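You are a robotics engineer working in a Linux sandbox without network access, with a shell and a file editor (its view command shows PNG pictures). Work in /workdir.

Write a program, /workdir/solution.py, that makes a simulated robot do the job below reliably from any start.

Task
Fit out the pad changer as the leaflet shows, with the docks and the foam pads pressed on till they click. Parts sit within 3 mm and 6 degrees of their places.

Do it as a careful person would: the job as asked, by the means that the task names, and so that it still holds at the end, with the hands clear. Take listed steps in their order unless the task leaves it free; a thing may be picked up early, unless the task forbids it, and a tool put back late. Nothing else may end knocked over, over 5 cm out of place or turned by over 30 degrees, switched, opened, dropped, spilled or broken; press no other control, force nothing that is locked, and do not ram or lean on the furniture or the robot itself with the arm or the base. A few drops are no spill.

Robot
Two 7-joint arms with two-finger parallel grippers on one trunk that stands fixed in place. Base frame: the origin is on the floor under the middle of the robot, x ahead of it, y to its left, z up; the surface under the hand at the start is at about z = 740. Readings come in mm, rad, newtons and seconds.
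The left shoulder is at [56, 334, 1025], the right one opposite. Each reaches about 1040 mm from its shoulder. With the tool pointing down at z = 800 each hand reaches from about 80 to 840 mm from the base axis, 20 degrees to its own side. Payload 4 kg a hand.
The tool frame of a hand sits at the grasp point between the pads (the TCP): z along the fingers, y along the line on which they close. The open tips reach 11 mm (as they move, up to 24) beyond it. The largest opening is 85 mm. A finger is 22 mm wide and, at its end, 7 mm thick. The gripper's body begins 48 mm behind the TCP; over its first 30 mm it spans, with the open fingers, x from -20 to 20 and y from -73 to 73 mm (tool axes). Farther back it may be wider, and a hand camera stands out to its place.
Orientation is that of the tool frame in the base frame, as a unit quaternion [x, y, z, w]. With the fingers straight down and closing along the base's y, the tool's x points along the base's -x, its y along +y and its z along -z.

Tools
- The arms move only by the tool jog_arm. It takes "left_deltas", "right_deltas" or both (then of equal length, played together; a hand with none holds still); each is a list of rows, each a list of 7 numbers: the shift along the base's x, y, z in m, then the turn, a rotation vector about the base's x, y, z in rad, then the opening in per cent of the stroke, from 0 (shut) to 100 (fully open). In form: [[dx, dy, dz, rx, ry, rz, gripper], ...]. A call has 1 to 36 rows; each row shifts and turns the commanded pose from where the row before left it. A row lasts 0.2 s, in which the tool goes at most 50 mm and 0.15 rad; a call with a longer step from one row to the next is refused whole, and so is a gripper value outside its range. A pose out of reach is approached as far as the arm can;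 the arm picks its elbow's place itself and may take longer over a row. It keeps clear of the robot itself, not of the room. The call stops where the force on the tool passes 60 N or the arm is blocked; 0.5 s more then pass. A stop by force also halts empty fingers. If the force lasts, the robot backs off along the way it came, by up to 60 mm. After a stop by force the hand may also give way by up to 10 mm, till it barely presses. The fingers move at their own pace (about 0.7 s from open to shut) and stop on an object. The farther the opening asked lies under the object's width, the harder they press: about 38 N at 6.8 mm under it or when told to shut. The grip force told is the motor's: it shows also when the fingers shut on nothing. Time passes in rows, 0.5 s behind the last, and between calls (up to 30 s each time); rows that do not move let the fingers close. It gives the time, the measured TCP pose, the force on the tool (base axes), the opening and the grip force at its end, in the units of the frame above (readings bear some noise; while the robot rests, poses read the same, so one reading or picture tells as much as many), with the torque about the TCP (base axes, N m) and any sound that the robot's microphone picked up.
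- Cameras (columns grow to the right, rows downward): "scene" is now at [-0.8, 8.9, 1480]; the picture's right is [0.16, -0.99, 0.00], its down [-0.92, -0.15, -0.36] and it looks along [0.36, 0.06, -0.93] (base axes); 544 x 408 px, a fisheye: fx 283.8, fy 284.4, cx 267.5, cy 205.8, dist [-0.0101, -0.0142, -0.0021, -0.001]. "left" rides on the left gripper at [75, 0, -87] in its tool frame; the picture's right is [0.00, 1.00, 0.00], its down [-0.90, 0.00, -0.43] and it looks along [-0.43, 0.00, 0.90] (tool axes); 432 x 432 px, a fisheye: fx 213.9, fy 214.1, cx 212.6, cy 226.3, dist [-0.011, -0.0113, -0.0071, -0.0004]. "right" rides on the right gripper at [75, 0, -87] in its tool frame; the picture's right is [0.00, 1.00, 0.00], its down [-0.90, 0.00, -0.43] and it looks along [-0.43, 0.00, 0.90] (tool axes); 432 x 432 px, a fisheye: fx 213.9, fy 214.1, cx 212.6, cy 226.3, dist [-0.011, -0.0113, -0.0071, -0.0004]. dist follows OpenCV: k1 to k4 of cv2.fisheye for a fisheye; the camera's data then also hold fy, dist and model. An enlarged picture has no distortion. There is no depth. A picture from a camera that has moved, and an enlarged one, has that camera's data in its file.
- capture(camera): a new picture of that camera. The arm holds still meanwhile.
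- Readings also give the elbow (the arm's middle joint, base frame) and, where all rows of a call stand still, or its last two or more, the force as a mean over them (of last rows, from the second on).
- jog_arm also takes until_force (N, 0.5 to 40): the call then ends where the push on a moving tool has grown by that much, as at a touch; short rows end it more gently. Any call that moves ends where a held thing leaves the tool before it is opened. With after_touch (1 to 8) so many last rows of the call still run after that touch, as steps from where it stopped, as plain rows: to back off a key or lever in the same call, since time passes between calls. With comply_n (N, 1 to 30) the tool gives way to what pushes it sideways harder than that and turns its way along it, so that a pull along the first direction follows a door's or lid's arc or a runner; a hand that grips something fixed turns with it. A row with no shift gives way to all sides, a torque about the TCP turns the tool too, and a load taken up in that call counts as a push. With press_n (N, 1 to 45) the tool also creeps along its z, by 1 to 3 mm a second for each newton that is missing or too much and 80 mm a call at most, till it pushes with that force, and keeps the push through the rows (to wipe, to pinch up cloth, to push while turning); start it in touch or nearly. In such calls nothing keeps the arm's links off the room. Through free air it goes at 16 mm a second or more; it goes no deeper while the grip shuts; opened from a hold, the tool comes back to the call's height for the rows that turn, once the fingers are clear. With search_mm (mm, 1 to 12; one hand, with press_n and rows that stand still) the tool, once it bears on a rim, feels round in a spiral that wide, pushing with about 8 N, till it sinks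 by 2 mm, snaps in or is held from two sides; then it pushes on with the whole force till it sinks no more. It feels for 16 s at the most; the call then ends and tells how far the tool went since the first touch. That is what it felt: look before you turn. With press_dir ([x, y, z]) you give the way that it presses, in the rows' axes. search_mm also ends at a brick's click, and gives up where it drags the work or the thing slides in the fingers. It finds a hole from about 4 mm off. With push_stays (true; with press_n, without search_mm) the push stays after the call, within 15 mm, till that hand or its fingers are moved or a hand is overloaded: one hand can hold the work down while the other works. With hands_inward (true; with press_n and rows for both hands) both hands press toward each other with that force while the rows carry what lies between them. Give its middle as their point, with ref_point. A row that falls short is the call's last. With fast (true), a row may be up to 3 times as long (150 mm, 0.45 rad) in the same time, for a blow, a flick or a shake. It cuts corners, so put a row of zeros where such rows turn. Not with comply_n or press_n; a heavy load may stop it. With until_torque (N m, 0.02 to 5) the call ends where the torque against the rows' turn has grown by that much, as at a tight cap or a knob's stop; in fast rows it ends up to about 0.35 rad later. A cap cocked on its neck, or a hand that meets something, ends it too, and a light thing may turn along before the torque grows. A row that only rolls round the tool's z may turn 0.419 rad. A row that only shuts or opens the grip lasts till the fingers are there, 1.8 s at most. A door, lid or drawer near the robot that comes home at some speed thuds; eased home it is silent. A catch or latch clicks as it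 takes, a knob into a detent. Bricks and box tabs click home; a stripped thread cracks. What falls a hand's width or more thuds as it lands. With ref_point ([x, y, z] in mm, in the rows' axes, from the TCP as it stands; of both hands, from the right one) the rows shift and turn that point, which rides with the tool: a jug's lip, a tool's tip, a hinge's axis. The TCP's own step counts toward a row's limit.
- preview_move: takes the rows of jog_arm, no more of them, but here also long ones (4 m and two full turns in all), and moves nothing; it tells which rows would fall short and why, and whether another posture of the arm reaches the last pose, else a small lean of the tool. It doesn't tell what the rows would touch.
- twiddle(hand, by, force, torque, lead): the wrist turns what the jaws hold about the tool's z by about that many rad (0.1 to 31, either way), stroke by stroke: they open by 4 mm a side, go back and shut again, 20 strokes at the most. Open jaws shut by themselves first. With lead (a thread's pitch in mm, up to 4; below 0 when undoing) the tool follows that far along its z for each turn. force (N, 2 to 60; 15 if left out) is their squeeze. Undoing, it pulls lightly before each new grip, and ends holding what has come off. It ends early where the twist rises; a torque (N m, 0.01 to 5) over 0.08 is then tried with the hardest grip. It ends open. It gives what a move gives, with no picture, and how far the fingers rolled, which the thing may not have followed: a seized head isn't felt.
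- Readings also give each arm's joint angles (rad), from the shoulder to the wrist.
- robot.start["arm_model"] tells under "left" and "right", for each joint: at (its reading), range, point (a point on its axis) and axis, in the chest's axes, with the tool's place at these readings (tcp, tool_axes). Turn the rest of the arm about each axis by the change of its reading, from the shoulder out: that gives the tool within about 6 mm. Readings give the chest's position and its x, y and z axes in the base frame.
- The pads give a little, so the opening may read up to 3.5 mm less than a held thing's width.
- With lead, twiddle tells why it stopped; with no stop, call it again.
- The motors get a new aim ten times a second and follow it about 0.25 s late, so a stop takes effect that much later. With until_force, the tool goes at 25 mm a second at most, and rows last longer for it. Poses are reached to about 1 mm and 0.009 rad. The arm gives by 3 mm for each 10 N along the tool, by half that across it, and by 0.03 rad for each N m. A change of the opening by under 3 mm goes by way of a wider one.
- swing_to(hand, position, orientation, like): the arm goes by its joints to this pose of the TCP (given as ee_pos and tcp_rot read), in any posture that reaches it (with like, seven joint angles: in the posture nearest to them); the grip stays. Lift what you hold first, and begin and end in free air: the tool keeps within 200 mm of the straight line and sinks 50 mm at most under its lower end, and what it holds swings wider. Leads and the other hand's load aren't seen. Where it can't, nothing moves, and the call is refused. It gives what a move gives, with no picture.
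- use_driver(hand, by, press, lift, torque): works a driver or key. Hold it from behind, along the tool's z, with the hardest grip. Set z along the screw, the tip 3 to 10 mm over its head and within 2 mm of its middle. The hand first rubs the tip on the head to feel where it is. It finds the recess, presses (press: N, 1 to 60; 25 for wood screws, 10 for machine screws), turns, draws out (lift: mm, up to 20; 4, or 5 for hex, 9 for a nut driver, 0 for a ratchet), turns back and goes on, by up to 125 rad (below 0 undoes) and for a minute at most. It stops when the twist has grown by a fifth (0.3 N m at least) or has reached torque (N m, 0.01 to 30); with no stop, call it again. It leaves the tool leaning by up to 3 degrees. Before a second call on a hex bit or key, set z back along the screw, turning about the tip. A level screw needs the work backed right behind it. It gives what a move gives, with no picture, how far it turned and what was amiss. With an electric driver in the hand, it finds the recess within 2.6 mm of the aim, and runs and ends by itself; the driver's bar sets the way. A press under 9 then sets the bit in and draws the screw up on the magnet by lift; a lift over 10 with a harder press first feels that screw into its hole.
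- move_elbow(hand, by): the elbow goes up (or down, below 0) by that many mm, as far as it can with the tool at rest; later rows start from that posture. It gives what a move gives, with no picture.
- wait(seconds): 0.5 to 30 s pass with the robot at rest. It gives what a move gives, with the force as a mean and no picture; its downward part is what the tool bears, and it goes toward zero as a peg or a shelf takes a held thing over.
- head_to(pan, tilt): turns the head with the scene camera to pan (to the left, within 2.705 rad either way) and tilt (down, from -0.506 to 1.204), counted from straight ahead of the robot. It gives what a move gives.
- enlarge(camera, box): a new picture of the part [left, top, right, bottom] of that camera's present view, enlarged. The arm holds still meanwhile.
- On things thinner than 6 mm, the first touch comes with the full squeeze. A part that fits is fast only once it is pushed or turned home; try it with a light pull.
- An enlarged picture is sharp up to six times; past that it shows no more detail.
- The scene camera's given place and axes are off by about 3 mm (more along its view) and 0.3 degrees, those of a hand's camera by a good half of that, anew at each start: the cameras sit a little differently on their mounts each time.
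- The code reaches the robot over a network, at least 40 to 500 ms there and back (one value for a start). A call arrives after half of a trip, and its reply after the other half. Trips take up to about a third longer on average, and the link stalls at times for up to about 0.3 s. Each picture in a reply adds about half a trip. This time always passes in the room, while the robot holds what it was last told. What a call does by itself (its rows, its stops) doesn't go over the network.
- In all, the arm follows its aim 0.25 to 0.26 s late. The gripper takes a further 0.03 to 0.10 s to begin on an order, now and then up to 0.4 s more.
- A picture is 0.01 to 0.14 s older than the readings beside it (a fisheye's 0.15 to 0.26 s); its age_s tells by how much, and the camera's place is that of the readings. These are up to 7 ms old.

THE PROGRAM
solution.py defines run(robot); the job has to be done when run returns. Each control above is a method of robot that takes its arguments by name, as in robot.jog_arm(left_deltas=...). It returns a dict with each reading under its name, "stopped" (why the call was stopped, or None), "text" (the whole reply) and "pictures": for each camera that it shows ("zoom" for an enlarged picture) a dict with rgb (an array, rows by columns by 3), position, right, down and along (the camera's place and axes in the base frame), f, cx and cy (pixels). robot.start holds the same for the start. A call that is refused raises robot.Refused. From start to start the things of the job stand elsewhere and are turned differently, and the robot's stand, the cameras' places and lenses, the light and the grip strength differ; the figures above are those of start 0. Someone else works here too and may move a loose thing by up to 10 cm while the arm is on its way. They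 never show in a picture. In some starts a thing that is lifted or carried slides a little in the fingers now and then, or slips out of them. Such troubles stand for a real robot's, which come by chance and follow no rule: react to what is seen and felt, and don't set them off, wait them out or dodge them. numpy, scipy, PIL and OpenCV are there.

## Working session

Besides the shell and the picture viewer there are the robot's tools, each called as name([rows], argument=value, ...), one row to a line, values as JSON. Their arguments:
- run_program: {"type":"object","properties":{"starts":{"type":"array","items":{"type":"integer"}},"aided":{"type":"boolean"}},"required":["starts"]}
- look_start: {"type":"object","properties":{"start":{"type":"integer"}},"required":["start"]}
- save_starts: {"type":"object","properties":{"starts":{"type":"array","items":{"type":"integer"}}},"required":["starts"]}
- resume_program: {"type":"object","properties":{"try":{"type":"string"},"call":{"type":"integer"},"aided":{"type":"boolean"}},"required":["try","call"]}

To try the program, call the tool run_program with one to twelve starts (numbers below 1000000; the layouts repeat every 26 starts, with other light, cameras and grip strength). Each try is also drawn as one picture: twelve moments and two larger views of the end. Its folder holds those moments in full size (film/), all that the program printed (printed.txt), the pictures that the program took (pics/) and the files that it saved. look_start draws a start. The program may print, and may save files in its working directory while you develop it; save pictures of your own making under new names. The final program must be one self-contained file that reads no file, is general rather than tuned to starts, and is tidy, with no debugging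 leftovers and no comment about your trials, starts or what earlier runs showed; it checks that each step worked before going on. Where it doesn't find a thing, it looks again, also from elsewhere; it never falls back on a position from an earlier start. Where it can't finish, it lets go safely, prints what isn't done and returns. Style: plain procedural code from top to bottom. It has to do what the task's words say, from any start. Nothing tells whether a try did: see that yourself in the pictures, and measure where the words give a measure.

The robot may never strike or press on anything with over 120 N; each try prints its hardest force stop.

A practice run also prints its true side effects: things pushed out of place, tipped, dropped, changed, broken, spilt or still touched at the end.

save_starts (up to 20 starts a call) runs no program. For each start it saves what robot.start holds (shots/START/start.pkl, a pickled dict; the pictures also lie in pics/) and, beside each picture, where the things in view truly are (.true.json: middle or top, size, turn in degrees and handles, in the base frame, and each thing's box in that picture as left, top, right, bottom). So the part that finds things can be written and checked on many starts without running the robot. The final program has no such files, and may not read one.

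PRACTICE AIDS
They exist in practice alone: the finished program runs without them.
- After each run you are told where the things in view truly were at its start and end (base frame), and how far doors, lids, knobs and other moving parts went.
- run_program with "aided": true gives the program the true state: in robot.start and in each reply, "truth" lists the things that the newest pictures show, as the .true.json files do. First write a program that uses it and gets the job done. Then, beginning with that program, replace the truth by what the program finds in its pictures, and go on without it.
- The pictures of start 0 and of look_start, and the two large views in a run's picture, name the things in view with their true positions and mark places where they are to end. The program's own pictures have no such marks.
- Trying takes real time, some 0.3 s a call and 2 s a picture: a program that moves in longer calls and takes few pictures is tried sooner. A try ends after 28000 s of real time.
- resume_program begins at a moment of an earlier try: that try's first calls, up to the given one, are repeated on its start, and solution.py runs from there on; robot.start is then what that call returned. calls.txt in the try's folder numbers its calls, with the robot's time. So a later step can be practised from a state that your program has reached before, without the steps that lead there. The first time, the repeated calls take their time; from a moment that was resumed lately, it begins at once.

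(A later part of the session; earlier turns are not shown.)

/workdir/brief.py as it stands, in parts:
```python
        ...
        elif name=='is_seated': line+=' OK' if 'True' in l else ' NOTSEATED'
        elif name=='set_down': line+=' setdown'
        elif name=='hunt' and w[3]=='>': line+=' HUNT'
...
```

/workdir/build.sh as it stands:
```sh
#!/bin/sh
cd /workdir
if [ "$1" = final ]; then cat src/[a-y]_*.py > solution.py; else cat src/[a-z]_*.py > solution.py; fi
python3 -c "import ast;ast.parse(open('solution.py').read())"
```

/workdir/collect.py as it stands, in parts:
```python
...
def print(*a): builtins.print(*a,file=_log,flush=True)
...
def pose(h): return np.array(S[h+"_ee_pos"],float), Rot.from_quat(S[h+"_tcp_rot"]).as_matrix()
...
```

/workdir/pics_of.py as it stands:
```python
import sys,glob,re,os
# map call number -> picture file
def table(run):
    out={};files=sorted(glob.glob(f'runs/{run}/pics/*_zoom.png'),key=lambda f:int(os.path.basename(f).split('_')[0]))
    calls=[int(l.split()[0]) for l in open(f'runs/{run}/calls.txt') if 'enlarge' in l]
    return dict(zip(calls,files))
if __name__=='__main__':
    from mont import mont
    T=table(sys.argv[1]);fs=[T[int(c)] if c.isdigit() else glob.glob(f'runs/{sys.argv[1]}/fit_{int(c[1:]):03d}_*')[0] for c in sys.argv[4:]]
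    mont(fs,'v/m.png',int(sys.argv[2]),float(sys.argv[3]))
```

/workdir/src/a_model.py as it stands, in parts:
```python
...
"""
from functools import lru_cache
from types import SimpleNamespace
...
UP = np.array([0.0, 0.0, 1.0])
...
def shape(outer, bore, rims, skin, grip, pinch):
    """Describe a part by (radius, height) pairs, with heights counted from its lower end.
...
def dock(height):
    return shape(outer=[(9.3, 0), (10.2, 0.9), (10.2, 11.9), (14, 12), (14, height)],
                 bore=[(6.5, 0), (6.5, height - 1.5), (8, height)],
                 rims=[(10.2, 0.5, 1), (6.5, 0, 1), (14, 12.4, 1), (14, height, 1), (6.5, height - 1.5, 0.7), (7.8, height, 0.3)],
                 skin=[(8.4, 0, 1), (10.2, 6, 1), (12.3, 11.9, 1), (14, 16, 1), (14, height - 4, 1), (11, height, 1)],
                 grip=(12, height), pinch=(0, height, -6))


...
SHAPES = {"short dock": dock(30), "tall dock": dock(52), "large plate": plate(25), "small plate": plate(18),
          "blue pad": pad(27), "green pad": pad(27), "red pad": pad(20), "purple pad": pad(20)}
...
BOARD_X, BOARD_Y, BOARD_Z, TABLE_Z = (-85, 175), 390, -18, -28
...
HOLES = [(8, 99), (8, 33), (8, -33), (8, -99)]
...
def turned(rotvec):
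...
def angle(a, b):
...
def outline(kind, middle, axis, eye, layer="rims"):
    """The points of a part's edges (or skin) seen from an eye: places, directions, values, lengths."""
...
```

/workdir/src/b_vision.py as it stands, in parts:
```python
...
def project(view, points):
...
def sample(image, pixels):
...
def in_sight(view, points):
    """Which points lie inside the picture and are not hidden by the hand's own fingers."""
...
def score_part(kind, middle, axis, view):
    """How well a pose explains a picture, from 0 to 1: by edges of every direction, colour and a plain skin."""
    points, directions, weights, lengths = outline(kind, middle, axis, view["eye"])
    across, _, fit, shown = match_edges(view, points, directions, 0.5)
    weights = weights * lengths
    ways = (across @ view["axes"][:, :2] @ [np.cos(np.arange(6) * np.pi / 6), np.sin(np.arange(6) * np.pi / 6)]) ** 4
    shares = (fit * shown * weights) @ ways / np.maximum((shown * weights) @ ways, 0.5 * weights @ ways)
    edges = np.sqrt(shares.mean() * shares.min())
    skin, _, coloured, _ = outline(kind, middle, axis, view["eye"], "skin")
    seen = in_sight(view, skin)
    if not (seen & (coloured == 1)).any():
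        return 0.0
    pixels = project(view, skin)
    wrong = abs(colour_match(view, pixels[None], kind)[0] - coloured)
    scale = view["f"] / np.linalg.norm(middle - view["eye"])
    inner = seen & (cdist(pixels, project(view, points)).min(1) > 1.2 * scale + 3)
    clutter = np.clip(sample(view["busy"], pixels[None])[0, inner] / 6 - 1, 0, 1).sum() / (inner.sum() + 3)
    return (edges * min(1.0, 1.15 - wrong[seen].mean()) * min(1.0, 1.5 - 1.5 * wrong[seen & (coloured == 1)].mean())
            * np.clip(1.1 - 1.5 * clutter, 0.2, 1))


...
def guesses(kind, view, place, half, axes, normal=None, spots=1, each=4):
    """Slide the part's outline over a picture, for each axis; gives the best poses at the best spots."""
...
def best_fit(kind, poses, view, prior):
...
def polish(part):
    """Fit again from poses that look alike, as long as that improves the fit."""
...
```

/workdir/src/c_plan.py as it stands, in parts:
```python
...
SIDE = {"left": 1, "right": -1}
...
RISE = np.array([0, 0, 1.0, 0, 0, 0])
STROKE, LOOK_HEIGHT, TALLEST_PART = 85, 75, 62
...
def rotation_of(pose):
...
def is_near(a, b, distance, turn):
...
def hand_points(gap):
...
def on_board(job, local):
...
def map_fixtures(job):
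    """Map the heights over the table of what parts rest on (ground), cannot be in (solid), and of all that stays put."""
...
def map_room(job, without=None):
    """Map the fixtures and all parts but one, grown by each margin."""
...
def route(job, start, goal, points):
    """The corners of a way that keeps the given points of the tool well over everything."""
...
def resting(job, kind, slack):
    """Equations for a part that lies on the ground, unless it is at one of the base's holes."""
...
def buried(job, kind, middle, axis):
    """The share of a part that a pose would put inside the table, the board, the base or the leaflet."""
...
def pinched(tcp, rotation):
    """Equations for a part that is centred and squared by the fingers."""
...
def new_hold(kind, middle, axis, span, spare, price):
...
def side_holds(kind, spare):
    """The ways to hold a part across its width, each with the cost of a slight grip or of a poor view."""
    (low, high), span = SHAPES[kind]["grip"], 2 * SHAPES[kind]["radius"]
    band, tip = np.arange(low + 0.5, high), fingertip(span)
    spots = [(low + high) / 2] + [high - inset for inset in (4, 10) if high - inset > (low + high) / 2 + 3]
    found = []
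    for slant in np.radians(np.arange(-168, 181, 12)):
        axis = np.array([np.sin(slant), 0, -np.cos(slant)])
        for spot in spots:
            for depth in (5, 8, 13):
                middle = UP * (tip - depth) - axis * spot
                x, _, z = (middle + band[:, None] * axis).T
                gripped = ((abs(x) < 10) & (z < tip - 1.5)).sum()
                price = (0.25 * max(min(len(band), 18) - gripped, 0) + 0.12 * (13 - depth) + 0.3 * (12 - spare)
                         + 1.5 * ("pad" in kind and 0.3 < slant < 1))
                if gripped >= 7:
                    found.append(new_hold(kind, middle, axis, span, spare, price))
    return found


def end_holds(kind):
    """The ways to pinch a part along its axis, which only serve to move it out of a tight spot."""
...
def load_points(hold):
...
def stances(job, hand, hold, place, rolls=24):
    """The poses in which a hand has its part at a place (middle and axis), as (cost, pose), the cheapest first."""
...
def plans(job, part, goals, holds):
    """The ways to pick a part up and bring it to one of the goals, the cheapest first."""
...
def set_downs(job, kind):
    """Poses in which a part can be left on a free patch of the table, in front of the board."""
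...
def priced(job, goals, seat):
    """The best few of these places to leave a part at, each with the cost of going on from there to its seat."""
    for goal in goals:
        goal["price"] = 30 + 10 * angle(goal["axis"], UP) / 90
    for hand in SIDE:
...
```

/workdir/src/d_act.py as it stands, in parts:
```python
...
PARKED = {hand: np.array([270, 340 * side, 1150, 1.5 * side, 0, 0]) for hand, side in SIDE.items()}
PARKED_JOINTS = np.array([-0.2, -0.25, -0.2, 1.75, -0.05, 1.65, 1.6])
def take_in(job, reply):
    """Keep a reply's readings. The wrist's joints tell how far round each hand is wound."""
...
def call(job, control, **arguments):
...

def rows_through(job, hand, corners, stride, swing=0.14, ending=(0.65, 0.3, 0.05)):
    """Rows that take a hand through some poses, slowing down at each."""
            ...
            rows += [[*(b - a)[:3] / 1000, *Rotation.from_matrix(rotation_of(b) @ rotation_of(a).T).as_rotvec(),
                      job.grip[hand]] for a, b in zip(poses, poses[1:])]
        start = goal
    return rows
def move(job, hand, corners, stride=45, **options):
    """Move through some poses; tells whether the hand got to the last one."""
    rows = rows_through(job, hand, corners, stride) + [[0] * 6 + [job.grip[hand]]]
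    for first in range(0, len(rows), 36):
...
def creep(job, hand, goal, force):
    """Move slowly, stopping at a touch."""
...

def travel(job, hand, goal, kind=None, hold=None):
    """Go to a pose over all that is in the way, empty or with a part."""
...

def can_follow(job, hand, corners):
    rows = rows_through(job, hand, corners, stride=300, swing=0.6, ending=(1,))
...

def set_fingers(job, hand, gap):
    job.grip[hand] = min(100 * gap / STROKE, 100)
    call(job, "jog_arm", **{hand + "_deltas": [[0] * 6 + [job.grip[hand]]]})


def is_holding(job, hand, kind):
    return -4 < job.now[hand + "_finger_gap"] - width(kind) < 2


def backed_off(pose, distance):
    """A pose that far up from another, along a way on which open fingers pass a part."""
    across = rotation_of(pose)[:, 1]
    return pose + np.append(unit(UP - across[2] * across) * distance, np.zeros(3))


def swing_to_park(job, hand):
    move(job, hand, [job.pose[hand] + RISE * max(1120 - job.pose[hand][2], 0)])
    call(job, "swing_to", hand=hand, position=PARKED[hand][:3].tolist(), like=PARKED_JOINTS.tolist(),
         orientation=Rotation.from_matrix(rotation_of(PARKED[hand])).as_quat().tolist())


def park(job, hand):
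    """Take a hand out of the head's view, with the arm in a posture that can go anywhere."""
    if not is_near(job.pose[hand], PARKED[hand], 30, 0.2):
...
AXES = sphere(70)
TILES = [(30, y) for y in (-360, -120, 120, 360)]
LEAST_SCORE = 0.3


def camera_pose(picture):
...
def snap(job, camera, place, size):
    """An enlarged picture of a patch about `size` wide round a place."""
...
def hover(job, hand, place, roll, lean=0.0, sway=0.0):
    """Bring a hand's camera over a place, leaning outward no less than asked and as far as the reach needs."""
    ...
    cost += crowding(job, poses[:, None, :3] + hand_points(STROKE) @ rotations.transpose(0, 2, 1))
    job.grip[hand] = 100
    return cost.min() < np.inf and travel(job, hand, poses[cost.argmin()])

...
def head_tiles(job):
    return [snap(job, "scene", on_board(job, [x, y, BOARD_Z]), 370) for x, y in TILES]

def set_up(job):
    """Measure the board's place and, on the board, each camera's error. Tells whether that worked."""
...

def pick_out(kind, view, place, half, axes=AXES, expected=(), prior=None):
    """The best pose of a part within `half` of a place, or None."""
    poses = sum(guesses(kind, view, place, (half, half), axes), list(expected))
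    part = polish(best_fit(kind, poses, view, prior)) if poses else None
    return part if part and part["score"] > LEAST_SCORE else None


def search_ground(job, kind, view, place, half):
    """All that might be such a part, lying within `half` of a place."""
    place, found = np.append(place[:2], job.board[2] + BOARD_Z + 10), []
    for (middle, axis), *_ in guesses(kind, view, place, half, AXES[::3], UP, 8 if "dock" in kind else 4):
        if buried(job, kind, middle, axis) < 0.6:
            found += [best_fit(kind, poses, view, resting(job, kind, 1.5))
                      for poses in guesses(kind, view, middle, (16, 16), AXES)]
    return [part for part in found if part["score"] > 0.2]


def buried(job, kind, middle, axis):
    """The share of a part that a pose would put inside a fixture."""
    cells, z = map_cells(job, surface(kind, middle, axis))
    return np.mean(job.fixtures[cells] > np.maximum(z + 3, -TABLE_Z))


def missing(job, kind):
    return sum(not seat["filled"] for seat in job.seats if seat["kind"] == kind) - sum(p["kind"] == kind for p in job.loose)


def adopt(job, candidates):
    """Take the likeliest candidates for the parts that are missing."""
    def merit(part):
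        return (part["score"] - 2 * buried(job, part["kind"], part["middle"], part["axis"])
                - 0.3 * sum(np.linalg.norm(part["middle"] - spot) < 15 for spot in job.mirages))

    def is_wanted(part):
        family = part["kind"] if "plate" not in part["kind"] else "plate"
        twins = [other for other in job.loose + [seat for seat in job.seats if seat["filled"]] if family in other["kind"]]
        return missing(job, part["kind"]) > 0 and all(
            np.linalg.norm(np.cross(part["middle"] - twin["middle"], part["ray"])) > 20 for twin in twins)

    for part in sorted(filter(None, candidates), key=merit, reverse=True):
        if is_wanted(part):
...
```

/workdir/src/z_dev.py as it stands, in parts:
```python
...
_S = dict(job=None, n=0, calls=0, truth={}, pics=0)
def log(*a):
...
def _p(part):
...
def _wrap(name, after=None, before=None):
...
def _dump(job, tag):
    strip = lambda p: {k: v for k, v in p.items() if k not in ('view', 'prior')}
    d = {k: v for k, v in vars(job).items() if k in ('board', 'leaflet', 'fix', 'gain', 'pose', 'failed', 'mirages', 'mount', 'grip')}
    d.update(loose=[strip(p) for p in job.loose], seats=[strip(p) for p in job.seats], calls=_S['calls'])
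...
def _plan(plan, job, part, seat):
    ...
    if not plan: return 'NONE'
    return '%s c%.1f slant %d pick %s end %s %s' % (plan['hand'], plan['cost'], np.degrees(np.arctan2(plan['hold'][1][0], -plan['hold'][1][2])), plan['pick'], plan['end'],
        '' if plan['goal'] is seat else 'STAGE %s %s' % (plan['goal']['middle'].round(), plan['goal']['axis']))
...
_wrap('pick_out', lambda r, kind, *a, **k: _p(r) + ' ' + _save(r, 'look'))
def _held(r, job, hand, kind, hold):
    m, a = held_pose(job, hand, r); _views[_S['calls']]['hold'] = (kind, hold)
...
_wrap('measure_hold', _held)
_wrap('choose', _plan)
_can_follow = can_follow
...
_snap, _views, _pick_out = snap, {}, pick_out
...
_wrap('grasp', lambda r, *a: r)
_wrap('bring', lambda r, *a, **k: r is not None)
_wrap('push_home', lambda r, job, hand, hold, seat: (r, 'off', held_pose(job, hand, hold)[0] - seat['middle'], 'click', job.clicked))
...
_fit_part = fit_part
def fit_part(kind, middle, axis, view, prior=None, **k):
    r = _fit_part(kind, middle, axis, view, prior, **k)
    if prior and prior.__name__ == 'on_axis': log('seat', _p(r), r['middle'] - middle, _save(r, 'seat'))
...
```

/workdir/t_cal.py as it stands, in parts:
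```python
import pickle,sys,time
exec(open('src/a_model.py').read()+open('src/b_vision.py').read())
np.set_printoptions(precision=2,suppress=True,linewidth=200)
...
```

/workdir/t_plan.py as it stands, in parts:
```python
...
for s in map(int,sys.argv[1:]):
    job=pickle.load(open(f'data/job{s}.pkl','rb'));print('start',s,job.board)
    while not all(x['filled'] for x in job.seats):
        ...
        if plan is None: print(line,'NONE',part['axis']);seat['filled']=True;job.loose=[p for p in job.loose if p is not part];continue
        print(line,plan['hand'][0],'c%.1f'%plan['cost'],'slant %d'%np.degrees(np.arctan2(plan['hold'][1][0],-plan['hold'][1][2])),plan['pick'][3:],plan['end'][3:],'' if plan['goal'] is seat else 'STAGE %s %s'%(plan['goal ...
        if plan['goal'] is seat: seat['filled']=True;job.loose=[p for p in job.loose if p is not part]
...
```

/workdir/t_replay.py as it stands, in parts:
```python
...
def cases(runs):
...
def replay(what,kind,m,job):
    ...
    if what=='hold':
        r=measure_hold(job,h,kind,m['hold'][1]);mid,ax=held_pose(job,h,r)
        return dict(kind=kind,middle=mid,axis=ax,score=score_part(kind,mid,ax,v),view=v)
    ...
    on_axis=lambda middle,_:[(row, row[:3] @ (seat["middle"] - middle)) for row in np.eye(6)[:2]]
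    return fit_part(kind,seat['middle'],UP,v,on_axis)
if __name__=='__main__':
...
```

```bash
cd /workdir; python3 - <<'E'
p='src/c_plan.py';s=open(p).read()
s=s.replace('"""The best few of these places to leave a part at, each with the cost of going on from there to its seat."""','"""Places to leave a part at, in the order of what it costs to go on from there to its seat."""')
open(p,'w').write(s)
p='src/d_act.py';s=open(p).read()
def swap(a,b,new):
    global s
    i=s.index(a);j=s.index(b,i) if b else len(s)
    s=s[:i]+new+s[j:]
swap('def travel(','def can_follow','''def travel(job, hand, goal, hold=None):
    """Go to a pose over all that is in the way, empty or with a part."""
    points = load_points(hold) if hold else hand_points(job.grip[hand])
    return move(job, hand, route(job, job.pose[hand], goal, points), stride=35 if hold else 45)


''')
s=s.replace("                      job.grip[hand]] for a, b in zip","                      100 * job.grip[hand] / STROKE] for a, b in zip")
s=s.replace("rows = rows_through(job, hand, corners, stride) + [[0] * 6 + [job.grip[hand]]]","rows = rows_through(job, hand, corners, stride) + [still_row(job, hand)]")
s=s.replace('def rows_through(','''def still_row(job, hand):
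    return [0] * 6 + [100 * job.grip[hand] / STROKE]


def rows_through(''')
swap('def set_fingers','def backed_off','''def set_fingers(job, hand, gap):
    job.grip[hand] = gap
    call(job, "jog_arm", **{hand + "_deltas": [still_row(job, hand)]})


def is_holding(job, hand, hold):
    return -4 < job.now[hand + "_finger_gap"] - hold.span < 2


def is_empty(job, hand):
    return job.grip[hand] > 0 or job.now[hand + "_finger_gap"] < 3


''')
swap('def swing_to_park','def park','''def swing_to_park(job, hand):
    move(job, hand, [job.pose[hand] + RISE * max(1120 - job.pose[hand][2], 0)])
    with suppress(job.robot.Refused):
        call(job, "swing_to", hand=hand, position=PARKED[hand][:3].tolist(), like=PARKED_JOINTS.tolist(),
             orientation=Rotation.from_matrix(rotation_of(PARKED[hand])).as_quat().tolist())


''')
s=s.replace('''TILES = [(30, y) for y in (-360, -120, 120, 360)]
LEAST_SCORE = 0.3
''','''TILES = [(x, y) for x in (-100, 140) for y in (-375, -125, 125, 375)]
# The scores that make a part worth a closer look, and that confirm it there.
LIKELY, SURE = 0.3, 0.45
''')
s=s.replace("    job.grip[hand] = 100\n    return cost.min()","    job.grip[hand] = STROKE\n    return cost.min()")
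s=s.replace("on_board(job, [x, y, BOARD_Z]), 370) for x, y in TILES]","on_board(job, [x, y, BOARD_Z]), 360) for x, y in TILES]")
swap('def pick_out(',None,'''def pick_out(kind, view, place, half, axes=AXES, expected=(), prior=None):
    """The best pose of a part within `half` of a place, or None."""
    poses = sum(guesses(kind, view, place, (half, half), axes), list(expected))
    part = polish(best_fit(kind, poses, view, prior)) if poses else None
    return part if part and part["score"] > LIKELY else None


def search_ground(job, kind, view, place, half):
    """All that might be such a part, lying within `half` of a place."""
    place, found = np.append(place[:2], job.board[2] + BOARD_Z + 10), []
    for (middle, axis), *_ in guesses(kind, view, place, half, AXES[::3], UP, 6 if "dock" in kind else 3):
        if buried(job, kind, middle, axis) < 0.6:
            found += [best_fit(kind, poses, view, resting(job, kind, 1.5))
                      for poses in guesses(kind, view, middle, (16, 16), AXES)]
    return [part for part in found if part["score"] > 0.7 * LIKELY]


def missing(job, kind):
    return sum(not seat["filled"] for seat in job.seats if seat["kind"] == kind) - sum(p["kind"] == kind for p in job.loose)


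def is_new(job, part):
    """Tells that a sighting is not just another known part of that make."""
    family = "plate" if "plate" in part["kind"] else part["kind"]
    return all(np.linalg.norm(np.cross(part["middle"] - other["middle"], part["ray"])) > 20
               for other in job.loose + [seat for seat in job.seats if seat["filled"]] if family in other["kind"])


def adopt(job, candidates, least=LIKELY):
    """Take the likeliest candidates for the parts that are missing."""
    def merit(part):
        return (part["score"] - 2 * buried(job, part["kind"], part["middle"], part["axis"])
                - 0.25 * sum(kind == part["kind"] and np.linalg.norm(part["middle"] - spot) < 25 for kind, spot in job.mirages))

    for part in sorted(filter(None, candidates), key=merit, reverse=True):
        if missing(job, part["kind"]) > 0 and merit(part) > least - 0.15 and is_new(job, part):
            part = polish(part)
            if merit(part) > least and is_new(job, part):
                job.loose.append(part)


def forget(job, part):
    job.loose = [other for other in job.loose if other is not part]


def facing(views, place):
    """The view that has a place nearest to its middle."""
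    return min(views, key=lambda view: np.linalg.norm(project(view, place) / view["rgb"].shape[1::-1] - 0.5))


def is_still_there(part, view):
    found = fit_part(part["kind"], part["middle"], part["axis"], view, sigmas=(1.5, 1, 0.7))
    shift = np.cross(found["middle"] - part["middle"], found["ray"])
    return found["score"] > LIKELY and np.linalg.norm(shift) < 4 and angle(found["axis"], part["axis"]) < 20


def nearer_hand(job, place):
    return "left" if place[1] > 0 else "right"


def is_seated(job, hand, seat):
    """Look whether a part sits in its place."""
    def on_axis(middle, _):
        return [(row, row[:3] @ (seat["middle"] - middle)) for row in np.eye(6)[:2]]

    part = fit_part(seat["kind"], seat["middle"], UP, snap(job, hand, seat["middle"], 110), on_axis, (1.5, 1, 0.7, 0.5))
    offset = part["middle"] - seat["middle"]
    return part["score"] > LIKELY and np.linalg.norm(offset[:2]) < 2.5 and offset[2] < 3 and angle(part["axis"], UP) < 6


def recheck(job, seat):
    """Look at a doubtful seat from close by. Tells whether its part is there, in place or not."""
    hand, kind = nearer_hand(job, seat["middle"]), seat["kind"]
    for other in SIDE:
        if other != hand:
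            park(job, other)
    map_room(job)
    for roll in (1.3, 2.4):
        seat["filled"] = hover(job, hand, seat["middle"], roll) and is_seated(job, hand, seat)
        if seat["filled"]:
            return True
    job.leads.append((kind, seat["middle"]))
    before = len(job.loose)
    adopt(job, [pick_out(kind, snap(job, hand, seat["middle"], 140), seat["middle"], 25, prior=resting(job, kind, 3))], SURE)
    return len(job.loose) > before


def survey(job):
    """Check with the head that all is where it was, and seek what is not."""
    for hand in SIDE:
        park(job, hand)
    views = head_tiles(job)
    for part in job.loose:
        if not is_still_there(part, facing(views, part["middle"])):
            forget(job, part)
            job.leads.append((part["kind"], part["middle"]))
    for hole in range(len(HOLES)):
        if not any(np.linalg.norm((part["middle"] - on_board(job, [*HOLES[hole], 0]))[:2]) < 24 for part in job.loose):
            for seat in reversed(job.seats):
                if seat["hole"] == hole and seat["filled"]:
                    if is_still_there(seat, facing(views, seat["middle"])) or recheck(job, seat):
                        break
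    candidates = [pick_out(kind, facing(views, place), place, 25, prior=resting(job, kind, 1.5))
                  for kind, place in job.leads[-6:] if missing(job, kind) > 0]
    for kind in SHAPES:
        for view, (x, y) in zip(views, TILES) if missing(job, kind) > 0 else []:
            candidates += search_ground(job, kind, view, on_board(job, [x, y, 0]), (130, 135))
    adopt(job, candidates)


def hunt(job, kind):
    """Seek a part that the survey missed: farther out with the head, then from close by with the hands."""
    wanted, candidates = missing(job, kind), []
    for hand in SIDE:
        park(job, hand)
    for x, y in [(x, y) for x in (-320, 360) for y in range(-500, 501, 250)] + [(x, y) for x in (-100, 140) for y in (-600, 600)]:
        place = on_board(job, [x, y, TABLE_Z])
        candidates += search_ground(job, kind, snap(job, "scene", place, 360), place, (130, 135))
    adopt(job, candidates, 0.55)
    lead = next((place for other, place in reversed(job.leads) if other == kind), job.board[:3])
    places = [on_board(job, [x, y, TABLE_Z + 30]) for x in (-150, 0, 150) for y in range(-400, 401, 160)]
    for place in [np.append(lead[:2], job.board[2])] + sorted(places, key=lambda place: np.linalg.norm(place - lead)):
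        if missing(job, kind) < wanted:
            return
        hand = nearer_hand(job, place)
        park(job, "left" if hand == "right" else "right")
        map_room(job)
        if hover(job, hand, place, 1.6):
            adopt(job, search_ground(job, kind, snap(job, hand, place, 260), place, (100, 100)), SURE)


def look_closely(job, hand, part):
    """Measure a part's pose with a hand's camera; forget the part if it is not there."""
    kind, middle = part["kind"], part["middle"]
    found = pick_out(kind, snap(job, hand, middle, 140), middle, 30, AXES, [(middle, part["axis"])], resting(job, kind, 3))
    forget(job, part)
    if found and found["score"] - 2 * buried(job, kind, found["middle"], found["axis"]) > SURE and is_new(job, found):
        part.update(found)
        job.loose.append(part)
        return True
    job.mirages.append((kind, middle))
    return False


def held_pose(job, hand, hold):
    """The middle and the axis of a held part in the base frame."""
    rotation = rotation_of(job.pose[hand])
    return job.pose[hand][:3] + rotation @ hold.middle, rotation @ hold.axis


def measure_hold(job, hand, hold):
    """See how a part now sits in the fingers. It takes clear evidence to believe in a big change."""
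    kind, (middle, axis) = hold.kind, held_pose(job, hand, hold)
    view = snap(job, hand, middle, 110)
    tcp, rotation = job.pose[hand][:3], rotation_of(job.pose[hand])
    axes, prior = turned(np.outer(np.radians(np.arange(-90, 91, 10)), rotation[:, 1])) @ axis, pinched(tcp, rotation)
    fits = [fit_part(kind, middle - UP * slip, axis, view, prior, (1.4, 1, 0.7, 0.5, 0.5)) for slip in (0, 2, 4, 6)]
    fits += filter(None, [pick_out(kind, view, middle, 15, axes, [(middle, axis)], prior)])
    part = max(fits, key=lambda fit: fit["score"] - min(np.linalg.norm(fit["middle"] - middle) / 100 + angle(fit["axis"], axis) / 200, 0.2))
    if part["score"] > LIKELY:
        hold.middle, hold.axis = (part["middle"] - tcp) @ rotation, part["axis"] @ rotation


# ---------------------------------------------------------------- handling one part

def first_feasible(job, options):
    """The cheapest plan that the arm can follow from end to end."""
    refused = []
    for plan in options:
        hand, above = plan["hand"], backed_off(plan["pick"], LOOK_HEIGHT)
        if any(hand == other["hand"] and is_near(plan["pick"], other["pick"], 99, 0.3)
               and is_near(plan["end"], other["end"], 99, 0.3) for other in refused):
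            continue
        way = route(job, job.pose[hand], above, hand_points(plan["hold"].gap)) + [plan["pick"]]
        if can_follow(job, hand, way + route(job, plan["pick"], plan["end"], load_points(plan["hold"]))):
            return plan
        refused.append(plan)
        if len(refused) == 12:
            break
    return None


def choose(job, part, seat):
    """Plan to take a part straight to its seat or, where that is awkward, to set it down for a better grip."""
    kind, goals, options = part["kind"], None, []
    map_room(job, part)
    for spare in (12, 7):
        options = sorted(options + plans(job, part, [seat], side_holds(kind, spare)), key=lambda plan: plan["cost"])
        best = first_feasible(job, options)
        if best and best["cost"] < 16:
            break
        goals = goals or priced(job, set_downs(job, kind), seat)
        options += (plans(job, part, goals[:6], side_holds(kind, spare)) if spare == 12
                    else plans(job, part, goals, side_holds(kind, spare) + end_holds(kind)))
        best = first_feasible(job, sorted(options, key=lambda plan: plan["cost"]))
        if best and best["cost"] < 25:
            break
    return best


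def approach(job, part, seat):
    """Bring a hand over a part and look at it closely, till the plan fits what is seen. Gives the plan."""
    for looks in range(5):
        plan = choose(job, part, seat)
        if looks and plan is None:
            break
        hand = plan["hand"] if plan else nearer_hand(job, part["middle"])
        if looks and is_near(job.pose[hand], backed_off(plan["pick"], LOOK_HEIGHT), 20, 0.3):
            return plan
        park(job, "left" if hand == "right" else "right")
        map_room(job)
        job.grip[hand] = plan["hold"].gap if plan else STROKE
        if not (travel(job, hand, backed_off(plan["pick"], LOOK_HEIGHT)) if plan else hover(job, hand, part["middle"], 1.6)):
            break
        if not look_closely(job, hand, part):
            return None
    job.failed += [plan["pick"]] if plan else []
    job.mirages.append((part["kind"], part["middle"]))
    forget(job, part)
    return None


def let_go(job, hand, hold):
    set_fingers(job, hand, max(hold.gap, min(job.now[hand + "_finger_gap"] + 6, STROKE)))
    move(job, hand, [backed_off(job.pose[hand], LOOK_HEIGHT)], stride=25)


def grasp(job, part, plan):
    """Lower the open fingers round a part and shut them; tells whether they have it."""
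    hand, hold = plan["hand"], plan["hold"]
    job.grip[hand] = hold.gap
    move(job, hand, [backed_off(plan["pick"], LOOK_HEIGHT)])
    if creep(job, hand, plan["pick"], 4):
        set_fingers(job, hand, 0)
        if is_holding(job, hand, hold):
            forget(job, part)
            return True
    job.failed.append(plan["pick"])
    let_go(job, hand, hold)
    return False


def bring(job, hand, hold, seat, end):
    """Carry a part to just over its seat, allowing for how it really sits in the fingers."""
    for measured in range(4):
        options = stances(job, hand, hold, seat)
        if not options:
            return False
        end = min(options, key=lambda option: option[0] + 6 * abs(option[1] - end)[3:].sum())[1]
        if measured and is_near(job.pose[hand], end + RISE * (seat["depth"] + 14), 5, 0.1):
            break
        if not (travel(job, hand, end + RISE * (seat["depth"] + 14), hold) and is_holding(job, hand, hold)):
            return False
        measure_hold(job, hand, hold)
    else:
        return False
    move(job, hand, [end + RISE * (seat["depth"] + 5)])
    for _ in range(2):
        middle, axis = held_pose(job, hand, hold)
        miss = (seat["middle"] - middle - (UP - axis) * SHAPES[hold.kind]["height"] / 2) * [1, 1, 0]
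        if np.linalg.norm(miss) > 0.7:
            move(job, hand, [job.pose[hand] + np.append(miss, np.zeros(3))])
    return is_holding(job, hand, hold)


def push_home(job, hand, hold, seat):
    """Lower a part into its seat, feel for the opening if it catches, and press. Tells whether it is down."""
    def proud():
        return held_pose(job, hand, hold)[0][2] - seat["middle"][2]

    job.clicked = False
    creep(job, hand, job.pose[hand] - RISE * (proud() + 6), 6)
    if is_holding(job, hand, hold) and proud() > seat["depth"] - 4:
        call(job, "jog_arm", **{hand + "_deltas": [still_row(job, hand)] * 5}, press_n=12, search_mm=4, press_dir=[0, 0, -1])
    for force in (15, 30) if seat["clicks"] else (12,):
        if is_holding(job, hand, hold) and (not job.clicked if seat["clicks"] else proud() > 1.5):
            creep(job, hand, job.pose[hand] - RISE * (proud() + 15), force)
    return job.clicked or proud() < 3


def set_down(job, hand, hold, plan=None):
    """Leave a held part on the table: as planned, or else as the hand best can."""
    if plan is None:
        options = [dict(cost=cost + 3 * abs(end - job.pose[hand])[3:].sum(), end=end, goal=goal)
                   for goal in set_downs(job, hold.kind) for cost, end in stances(job, hand, hold, goal)]
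        patch = set_downs(job, hold.kind)[0]
        as_it_is = dict(end=np.append(patch["middle"] + UP * 60, job.pose[hand][3:]), goal=patch)
        plan = min(options, key=lambda option: option["cost"], default=as_it_is)
    if not travel(job, hand, plan["end"] + RISE * 20, hold) and not is_empty(job, hand):
        travel(job, hand, np.append(plan["end"][:3] + UP * 50, job.pose[hand][3:]), hold)
    if not is_empty(job, hand):
        creep(job, hand, job.pose[hand] - RISE * (job.pose[hand][2] - job.board[2] - TABLE_Z), 3)
    middle, axis = held_pose(job, hand, hold)
    job.leads.append((hold.kind, middle))
    let_go(job, hand, hold)
    look_closely(job, hand, dict(kind=hold.kind, middle=middle, axis=axis))


def work_on(job, part, seat):
    """One go at a seat. Whatever comes of it, the hand ends empty."""
    plan = approach(job, part, seat)
    if plan is None or not grasp(job, part, plan):
        return
    hand, hold, end = plan["hand"], plan["hold"], plan["end"]
    if plan["goal"] is not seat:
        set_down(job, hand, hold, plan)
        return
    offset = part["middle"] - seat["middle"]
    started = np.linalg.norm(offset[:2]) < 4 and offset[2] < seat["depth"] - 3 and angle(part["axis"], UP) < 8
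    for attempt in range(3):
        if not (started and attempt == 0 or bring(job, hand, hold, seat, end)):
            break
        if push_home(job, hand, hold, seat):
            let_go(job, hand, hold)
            seat["filled"] = is_seated(job, hand, seat)
            if not seat["filled"]:
                recheck(job, seat)
            return
        if not is_holding(job, hand, hold):
            break
    if is_empty(job, hand):
        job.leads.append((hold.kind, np.append(job.pose[hand][:2], job.board[2])))
        let_go(job, hand, hold)
    else:
        set_down(job, hand, hold)


# ---------------------------------------------------------------- the job

def new_job(robot):
    seats = [dict(kind=kind, hole=hole, height=height, depth=depth, clicks=clicks, axis=UP, step=step, filled=False, tries=0)
             for step, row in enumerate(STEPS) for kind, hole, height, depth, clicks in row]
    lens = dict(robot.start["pictures"])
    job = SimpleNamespace(robot=robot, now={}, pose={}, grip=dict(left=STROKE, right=STROKE), clicked=False,
                          lens=lens, mount={}, fix={name: np.zeros(6) for name in lens}, gain={name: 1 for name in lens},
                          board=None, leaflet=None, seats=seats, loose=[], leads=[], mirages=[], failed=[])
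    take_in(job, robot.start)
    for hand in SIDE:
        (eye, axes), rotation = camera_pose(lens[hand]), rotation_of(job.pose[hand])
        job.mount[hand] = (eye - job.pose[hand][:3]) @ rotation, rotation.T @ axes
    return job


def next_task(job):
    """The next seat of the earliest unfinished step, and the part for it (None if none is known)."""
    todo = [seat for seat in job.seats if not seat["filled"]]
    seat = min(todo, key=lambda seat: (seat["step"], seat["tries"] // 4))
    twins = [other for other in todo if other["kind"] == seat["kind"] and other is not seat]

    def way(part):
        distance = np.linalg.norm(part["middle"] - seat["middle"])
        return -1e6 * (distance < 25) + distance ** 2 - sum(np.sum((part["middle"] - twin["middle"]) ** 2) for twin in twins)

    return seat, min((part for part in job.loose if part["kind"] == seat["kind"]), key=way, default=None)


def fit_out(job):
    for hand in SIDE:
        swing_to_park(job, hand)
    if not (set_up(job) or set_up(job)):
        print("The pad changer was not found.")
        return
    while True:
        survey(job)
        if all(seat["filled"] for seat in job.seats):
            break
        seat, part = next_task(job)
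        if part is None:
            hunt(job, seat["kind"])
            seat, part = next_task(job)
        if part:
            seat["tries"] += 1
            work_on(job, part, seat)
        else:
            seat["tries"] += 4
            job.mirages = []
        if seat["tries"] > 14:
            break
    for hand in SIDE:
        park(job, hand)


def run(robot):
    job = new_job(robot)
    fit_out(job)
    undone = [f"{seat['kind']} at hole {seat['hole'] + 1}" for seat in job.seats if not seat["filled"]]
    print("Not done: " + ", ".join(undone) if undone else "The pad changer is fitted out.")
''')
open(p,'w').write(s)
p='src/a_model.py';s=open(p).read()
s=s.replace("from functools","from contextlib import suppress\nfrom functools")
open(p,'w').write(s)

p='src/z_dev.py';s=open(p).read()
swap("def _held(","_wrap('choose'","""_measure_hold = measure_hold
def measure_hold(job, hand, hold):
    m0, a0 = hold.middle, hold.axis
    _measure_hold(job, hand, hold)
    m, a = held_pose(job, hand, hold); _views[_S['calls']]['hold'] = (hold.kind, (m0, a0))
    _pickle.dump(_views, open('views.pkl', 'wb'))
    log('measure_hold < ()', 'UNSEEN' if hold.middle is m0 else 'moved %s by %.1f deg  %s' % (hold.middle - m0, angle(a0, hold.axis), _p(dict(kind=hold.kind, middle=m, axis=a))))
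_wrap('recheck', lambda r, job, seat: (r, seat['filled']), lambda job, seat: seat['kind'])
_wrap('look_closely', lambda r, *a: r)
""")
s=s.replace("np.degrees(np.arctan2(plan['hold'][1][0], -plan['hold'][1][2]))","np.degrees(np.arctan2(plan['hold'].axis[0], -plan['hold'].axis[2])) if abs(plan['hold'].axis[1]) < .5 else 999")
s=s.replace("_wrap('bring', lambda r, *a, **k: r is not None)","_wrap('bring', lambda r, *a, **k: r)")
s=s.replace("def fit_part(kind, middle, axis, view, prior=None, **k):\n    r = _fit_part(kind, middle, axis, view, prior, **k)","def fit_part(kind, middle, axis, view, prior=None, *a, **k):\n    r = _fit_part(kind, middle, axis, view, prior, *a, **k)")
s=s.replace("'mirages', 'mount'","'mirages', 'leads', 'mount'")
open(p,'w').write(s)

p='t_replay.py';s=open(p).read()
s=s.replace("r=measure_hold(job,h,kind,m['hold'][1]);mid","r=new_hold(kind,*m['hold'][1],0,0,0);measure_hold(job,h,r);mid")
s=s.replace("UP,v,on_axis)","UP,v,on_axis,(1.5,1,.7,.5))")
open(p,'w').write(s)
p='t_plan.py';s=open(p).read()
s=s.replace("np.arctan2(plan['hold'][1][0],-plan['hold'][1][2]))","np.arctan2(plan['hold'].axis[0],-plan['hold'].axis[2])),plan['hold'].gap")
s=s.replace("print('start',s,job.board)","map_fixtures(job);print('start',s,job.board)")
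s=s.replace("        print(line,plan['hand']","        if plan['cost']>8: print(line,plan['hand']")
open(p,'w').write(s)
p='brief.py';s=open(p).read()
s=s.replace("        elif name=='set_down'","        elif name=='recheck' and w[3]=='>': line+=' RECHECK'\n        elif name=='look_closely' and 'False' in l: line+=' NOTTHERE'\n        elif name=='set_down'")
open(p,'w').write(s)
E
./build.sh; export OMP_NUM_THREADS=1; (python3 t_plan.py 2 1 6 > /tmp/h1.txt 2>&1 &  python3 t_replay.py look,hold,seat dock,plate,pad 012_start6 012_start10 012_start3 012_start4 > /tmp/h2.txt 2>&1; wait); cat /tmp/h1.txt; python3 - <<'E'
import re
for i,l in enumerate(open('/tmp/h2.txt')):
    m=re.search(r's(\d\.\d+) \[(.*?)\] t(\d+) T(\d+)',l)
    if not m or float(m[1])<.6 or max(abs(float(x)) for x in m[2].split())>2.2 or abs(int(m[3])-int(m[4]))>4: print(i,l.rstrip())
print(i)
E
```

```text
start 2 [590.27   4.95 767.98  -0.  ]
short dock  h0 [823. 416. 754.] t179 7.4s  l c70.9 slant -168 35.0 [3.67 0.19 0.11] [ 1.31 -0.05 -0.2 ] STAGE [405.   5. 755.] [-0. -0. -1.]
short dock  h2 [405.   5. 755.] t180 11.9s  r c56.4 slant 180 35.0 [-0.79  0.   -0.  ] [-0.79  0.   -0.  ] STAGE [405.   5. 755.] [-0. -0. -1.]
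short dock  h2 [405.   5. 755.] t180 13.6s  r c56.4 slant 180 35.0 [-0.79  0.   -0.  ] [-0.79  0.   -0.  ] STAGE [405.   5. 755.] [-0. -0. -1.]
short dock  h2 [405.   5. 755.] t180 13.0s  r c56.4 slant 180 35.0 [-0.79  0.   -0.  ] [-0.79  0.   -0.  ] STAGE [405.   5. 755.] [-0. -0. -1.]
short dock  h2 [405.   5. 755.] t180 12.9s  r c56.4 slant 180 35.0 [-0.79  0.   -0.  ] [-0.79  0.   -0.  ] STAGE [405.   5. 755.] [-0. -0. -1.]
large plate h2 [793. 188. 756.] t 50 13.1s  l c25.4 slant 0 25 [ 3.17  0.46 -0.69] [ 3.14 -0.   -0.  ] STAGE [405.   5. 765.] [-0. -1.  0.]
start 1 [590.16 -44.74 768.    -0.  ]
tall dock   h1 [761. 375. 754.] t 88 16.5s  l c16.5 slant -84 40.0 [ 1.56  0.26 -0.08] [ 1.57  0.   -0.1 ] STAGE [ 405. -105.  754.] [0. 1. 0.]
tall dock   h3 [ 405. -105.  754.] t 90 3.4s  r c8.8 slant 59 40.0 [-1.57  0.   -0.52] [-1.31 -0.27  1.01] 
blue pad    h0 [ 784. -307.  756.] t 13 0.7s  r c10.4 slant 24 66.0 [-3.15  0.19 -0.  ] [-2.09  0.21  0.36] 
red pad     h3 [ 773. -400.  757.] t 24 0.5s  r c14.8 slant -36 52.0 [-0.44  0.13 -0.3 ] [-1.31  0.16 -0.61] 
start 6 [589.81 -95.15 768.    -0.  ]
short dock  h0 [474. 283. 752.] t 68 2.3s  r c9.2 slant 36 40.0 [0.01 0.56 0.01] [-1.31 -0.16  0.61] 
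small plate h1 [678.   3. 768.] t 90 11.2s  r c19.5 slant -72 48.0 [-2.3   0.01  0.41] [-2.36 -0.15 -0.15] STAGE [405.  -5. 755.] [-0.61 -0.61  0.5 ]
purple pad  h1 [ 614. -501.  755.] t 16 0.8s  r c8.5 slant -12 52.0 [-1.57 -0.    0.08] [-1.31  0.05 -0.2 ] 
red pad     h3 [ 769. -483.  757.] t 28 0.7s  r c14.5 slant -48 52.0 [-0.52  0.24 -0.28] [-1.05  0.42 -0.73] 
19 012_start6  169 hold small plate s0.39 [0.1 3.5 3.3] t58 T58 view 114
33 012_start6  285 hold purple pad  s0.62 [-1.1  1.6  2.4] t6 T3 view 53
38 012_start6  359 look tall dock   s0.33 [-6.9 25.7  7.7] t81 T0 view 95
39 012_start6  396 look tall dock   s0.47 [-34.4   3.4  12.1] t66 T0 view 83
40 012_start6  418 look tall dock   s0.51 [-34.6   5.3  16.8] t66 T0 view 83
41 012_start6  440 look tall dock   s0.51 [-34.9   5.8  17.2] t66 T0 view 83
42 012_start6  462 look tall dock   s0.50 [-34.5   6.   18.6] t66 T0 view 83
43 012_start6  484 look tall dock   s0.52 [-34.9   5.6  16.4] t66 T0 view 83
44 012_start6  506 look tall dock   s0.53 [-34.4   3.8  13.1] t66 T0 view 83
49 012_start10   60 hold short dock  s0.71 [ 0.1  1.4 -2.3] t0 T1 view 33
75 012_start10  246 hold green pad   s0.56 [-1.2  0.6  1.3] t2 T2 view 62
78 012_start10  267 hold purple pad  s0.59 [ 0.4 -0.4 -1.6] t11 T9 view 22
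82 012_start10  290 hold red pad     s0.56 [-0.3  0.5 -1.3] t0 T1 view 12
107 012_start4 122 look tall dock NONE
110 012_start4  175 look tall dock   s0.74 [ 0.4 -1.1 -2.4] t0 T0 view 21
113
```

```bash
cd /workdir; python3 - <<'E'
p='src/c_plan.py';s=open(p).read()
s=s.replace('''    spots = [(low + high) / 2] + [high - inset for inset in (4, 10) if high - inset > (low + high) / 2 + 3]
''','''    offsets = [0] + [(high - low) / 2 - inset for inset in (1, 4, 10) if (high - low) / 2 - inset > 3]
''')
s=s.replace("        for spot in spots:\n","        for spot in (low + high) / 2 + np.array(offsets) * (1 if abs(slant) < 1.7 else -1):\n")
open(p,'w').write(s)
p='src/d_act.py';s=open(p).read()
s=s.replace('''        return (part["score"] - 2 * buried(job, part["kind"], part["middle"], part["axis"])
                - 0.25 * sum(kind == part["kind"] and np.linalg.norm(part["middle"] - spot) < 25 for kind, spot in job.mirages))
''','''        doubt = sum(weight for kind, spot, weight in job.doubts if kind == part["kind"] and np.linalg.norm(part["middle"] - spot) < 25)
        return part["score"] - doubt - 2 * buried(job, part["kind"], part["middle"], part["axis"])
''')
s=s.replace('''def forget(job, part):
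    job.loose = [other for other in job.loose if other is not part]
''','''def forget(job, part, doubt=0.0):
    """Drop a part from those that lie about, and doubt the next sighting of it in that spot by so much."""
    job.loose = [other for other in job.loose if other is not part]
    job.doubts.append((part["kind"], part["middle"], doubt))
''')
s=s.replace("    job.mirages.append((kind, middle))\n","    forget(job, part, 0.25)\n")
s=s.replace('''    job.mirages.append((part["kind"], part["middle"]))
    forget(job, part)
''','''    forget(job, part, 0.12)
''')
s=s.replace('''    job.failed.append(plan["pick"])
    let_go''','''    job.failed.append(plan["pick"])
    forget(job, part, 0.08)
    let_go''')
s=s.replace("mirages","doubts")
open(p,'w').write(s)
p='src/z_dev.py';s=open(p).read();s=s.replace("mirages","doubts");open(p,'w').write(s)
E
cat > t_x.py <<'E'
from t_replay import *
def clut(p):
    view,kind,middle,axis=p['view'],p['kind'],p['middle'],p['axis']
    points=outline(kind,middle,axis,view['eye'])[0];skin=outline(kind,middle,axis,view['eye'],'skin')[0]
    pixels=project(view,skin);scale=view["f"] / np.linalg.norm(middle - view["eye"])
    inner=in_sight(view,skin)&(cdist(pixels, project(view, points)).min(1) > 1.2 * scale + 3)
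    b=sample(view["busy"], pixels[None])[0, inner]
    return inner.sum(),np.percentile(b,[50,75,90,100]).round(1) if inner.any() else None
for what,kind,m,job in cases(['012_start3','012_start6','012_start4']):
    if kind=='tall dock' and (what!='look' or m['call'] not in range(155,250) ) and m['call']<420:
        p=replay(what,kind,m,job)
        if p: print(m['run'],m['call'],what,p['middle'].round(),'%.2f'%p['score'],*clut(p))
E
export OMP_NUM_THREADS=1; (python3 t_plan.py 2 8 9 > /tmp/h1.txt 2>&1 &  python3 t_x.py > /tmp/h2.txt 2>&1; wait); cat /tmp/h1.txt /tmp/h2.txt
```

```text
start 2 [590.27   4.95 767.98  -0.  ]
short dock  h0 [823. 416. 754.] t179 12.7s  l c33.0 slant -132 40.0 [4.19 0.43 0.73] [1.57 0.   0.73] STAGE [405.   5. 754.] [0. 1. 0.]
short dock  h2 [405.   5. 754.] t 90 3.0s  r c11.2 slant 59 40.0 [-1.57  0.   -0.52] [-1.31 -0.27  1.01] 
large plate h2 [793. 188. 756.] t 50 19.4s  l c25.4 slant 0 25 [ 3.17  0.46 -0.69] [ 3.14 -0.   -0.  ] STAGE [405.   5. 765.] [-0. -1.  0.]
start 8 [590.04  54.93 767.98   0.  ]
short dock  h0 [698. 484. 752.] t 89 9.7s  l c17.0 slant -96 40.0 [ 1.61 -0.    0.11] [1.57 0.   0.1 ] STAGE [405.  -5. 754.] [0. 1. 0.]
short dock  h2 [405.  -5. 754.] t 90 3.0s  r c11.2 slant 59 40.0 [-1.57  0.   -0.52] [-1.31 -0.27  1.01] 
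tall dock   h1 [446. 392. 753.] t 86 21.9s  l c14.3 slant -96 40.0 [ 3.05 -0.17  0.02] [ 2.36 -0.07  0.07] STAGE [405.  -5. 754.] [-0.71  0.71  0.  ]
tall dock   h3 [405.  -5. 754.] t 90 3.8s  r c8.9 slant 59 40.0 [-0.79  0.37 -0.37] [-1.31 -0.27  1.01] 
red pad     h3 [ 774. -248.  757.] t 26 0.9s  r c9.0 slant 36 52.0 [-3.1   0.16  0.01] [-1.83  0.16  0.61] 
start 9 [589.46 -94.18 768.     0.  ]
tall dock   h3 [799. -14. 754.] t 74 17.6s  l c17.0 slant -108 40.0 [0.   0.58 0.  ] [ 0.    0.31 -0.  ] STAGE [404. -94. 754.] [1. 0. 0.]
tall dock   h3 [404. -94. 754.] t 90 3.4s  r c9.2 slant 59 40.0 [-3.14 -0.52 -0.  ] [-1.31 -0.27  1.01] 
012_start3 75 look [791. 209. 755.] 0.71 16 [1.8 2.5 2.9 3.8]
012_start3 81 hold [403. -64. 766.] 0.69 16 [2.5 4.  4.  6.2]
012_start3 96 look [477.  44. 764.] 0.78 17 [1.4 2.  2.5 3.8]
012_start3 110 look [447. 112. 764.] 0.76 17 [0.6 2.  3.2 3.6]
012_start3 116 hold [596. -60. 810.] 0.66 23 [2.5 3.4 5.9 8.4]
012_start3 122 seat [598. -62. 781.] 0.83 17 [1.2 1.5 1.8 2.1]
012_start6 75 look [677. 129. 778.] 0.85 17 [1.  1.9 2.7 3.9]
012_start6 81 hold [598. -63. 808.] 0.67 19 [ 2.5  3.9  8.5 15.8]
012_start6 88 seat [597. -62. 782.] 0.78 17 [0.9 1.4 1.7 2.7]
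012_start6 96 look [482.  51. 767.] 0.70 17 [0.6 0.9 1.  1. ]
012_start6 102 hold [ 596. -192.  808.] 0.67 23 [ 1.9  2.7  8.4 14.2]
012_start6 109 seat [ 598. -194.  783.] 0.76 17 [0.7 1.1 1.3 1.4]
012_start6 337 look [561.   6. 786.] 0.45 16 [ 1.5  7.9 27.7 55. ]
012_start6 359 look [591. -36. 790.] 0.33 16 [1.9 2.2 2.8 5.1]
012_start6 396 look [ 564. -191.  794.] 0.47 16 [ 1.   3.8 36.6 58.3]
012_start6 418 look [ 563. -189.  799.] 0.51 16 [ 0.9  1.6 17.3 49.8]
012_start4 76 look [722. 344. 776.] 0.82 17 [1.5 2.5 3.2 5.1]
012_start4 82 hold [647. -12. 806.] 0.65 19 [ 2.4  3.3  5.9 17.9]
012_start4 87 seat [647. -11. 782.] 0.80 15 [0.8 1.5 1.9 3.3]
012_start4 97 look [684. 146. 776.] 0.87 17 [1.5 2.4 3.4 3.5]
012_start4 114 look [895. 206. 760.] 0.32 16 [ 0.6  0.7 13.4 33.6]
012_start4 129 look [ 884. -166.  756.] 0.40 16 [ 0.7  0.8  1.8 46.5]
012_start4 136 look [ 887. -167.  751.] 0.40 16 [ 0.7  1.2  5.6 45.8]
012_start4 143 look [ 886. -167.  752.] 0.37 16 [ 0.7  1.   6.8 46.3]
012_start4 150 look [ 887. -168.  751.] 0.39 16 [ 0.7  1.   5.9 47.7]
012_start4 181 hold [656.   1. 812.] 0.70 23 [ 1.5  3.4  8.6 32.1]
012_start4 183 hold [647. -11. 807.] 0.73 21 [1.7 2.5 6.1 8.2]
012_start4 191 seat [648. -12. 781.] 0.90 17 [0.8 1.1 1.2 1.4]
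```

```bash
cd /workdir; python3 - <<'E'
p='src/a_model.py';s=open(p).read()
s=s.replace("skin=[(8.4, 0, 1), (10.2, 6, 1), (12.3, 11.9, 1), (14, 16, 1), (14, height - 4, 1), (11, height, 1)],",
"skin=[(8.4, 0, 1), (10.2, 6, 1), (12.3, 11.9, 1), (11, height, 1)] + [(14, z, 1) for z in range(16, height - 3, 5)],")
open(p,'w').write(s)
p='src/b_vision.py';s=open(p).read()
s=s.replace("[0, inner] / 6 - 1, 0, 1).sum()","[0, inner] / 8 - 1, 0, 3).sum()")
open(p,'w').write(s)
E
./build.sh; export OMP_NUM_THREADS=1; (python3 t_x.py | grep -v seat | cut -c1-70 > /tmp/h2.txt 2>&1 & python3 t_replay.py look,hold,seat short,plate,pad 012_start6 012_start10 > /tmp/h1.txt; wait); cat /tmp/h2.txt; grep -E 's0\.[0-5]|NONE' /tmp/h1.txt
```

```text
012_start3 75 look [791. 209. 755.] 0.71 46 [1.6 2.3 2.9 3.8]
012_start3 81 hold [403. -64. 766.] 0.69 46 [ 3.7  5.8  7.5 12.9]
012_start3 96 look [477.  44. 764.] 0.78 49 [1.8 2.2 2.6 3.8]
012_start3 110 look [447. 112. 764.] 0.76 47 [1.5 1.9 2.2 3.6]
012_start3 116 hold [596. -60. 810.] 0.66 53 [1.4 2.7 3.8 8.4]
012_start3 144 look [526. 308. 763.] 0.34 46 [0.7 1.2 1.7 2.2]
012_start6 75 look [677. 129. 778.] 0.85 33 [2.  2.6 2.9 5.5]
012_start6 81 hold [598. -63. 808.] 0.62 45 [ 1.8  3.6 11.9 23.7]
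012_start6 96 look [482.  51. 767.] 0.70 49 [1.4 2.  2.6 3.5]
012_start6 102 hold [ 596. -193.  808.] 0.68 53 [ 1.4  1.9  2.8 14.2]
012_start4 76 look [722. 344. 776.] 0.82 35 [2.2 2.8 3.3 5.1]
012_start4 82 hold [647. -12. 806.] 0.59 51 [ 1.6  4.5 10.1 17.9]
012_start4 97 look [684. 146. 776.] 0.87 33 [2.1 3.  3.5 3.6]
012_start4 129 look [ 885. -166.  754.] 0.33 46 [ 0.6  0.9  8.8 47.5]
012_start4 136 look [ 887. -167.  751.] 0.31 46 [ 0.6  0.9 10.1 45.8]
012_start4 143 look [ 886. -167.  752.] 0.31 46 [ 0.5  0.9 10.4 46.3]
012_start4 150 look [ 887. -168.  751.] 0.31 46 [ 0.6  1.   9.8 47.7]
012_start4 181 hold [656.   1. 813.] 0.72 53 [ 0.9  1.9  3.8 31.3]
012_start4 183 hold [647. -11. 807.] 0.73 53 [1.3 1.9 2.9 8.2]
012_start6  169 hold small plate s0.50 [0.  2.8 3.6] t52 T58 view 108
012_start10  246 hold green pad   s0.59 [-1.2  0.6  1.3] t2 T2 view 62
012_start10  267 hold purple pad  s0.59 [ 0.4 -0.4 -1.6] t11 T9 view 22
012_start10  290 hold red pad     s0.56 [-0.3  0.5 -1.3] t0 T1 view 12
```

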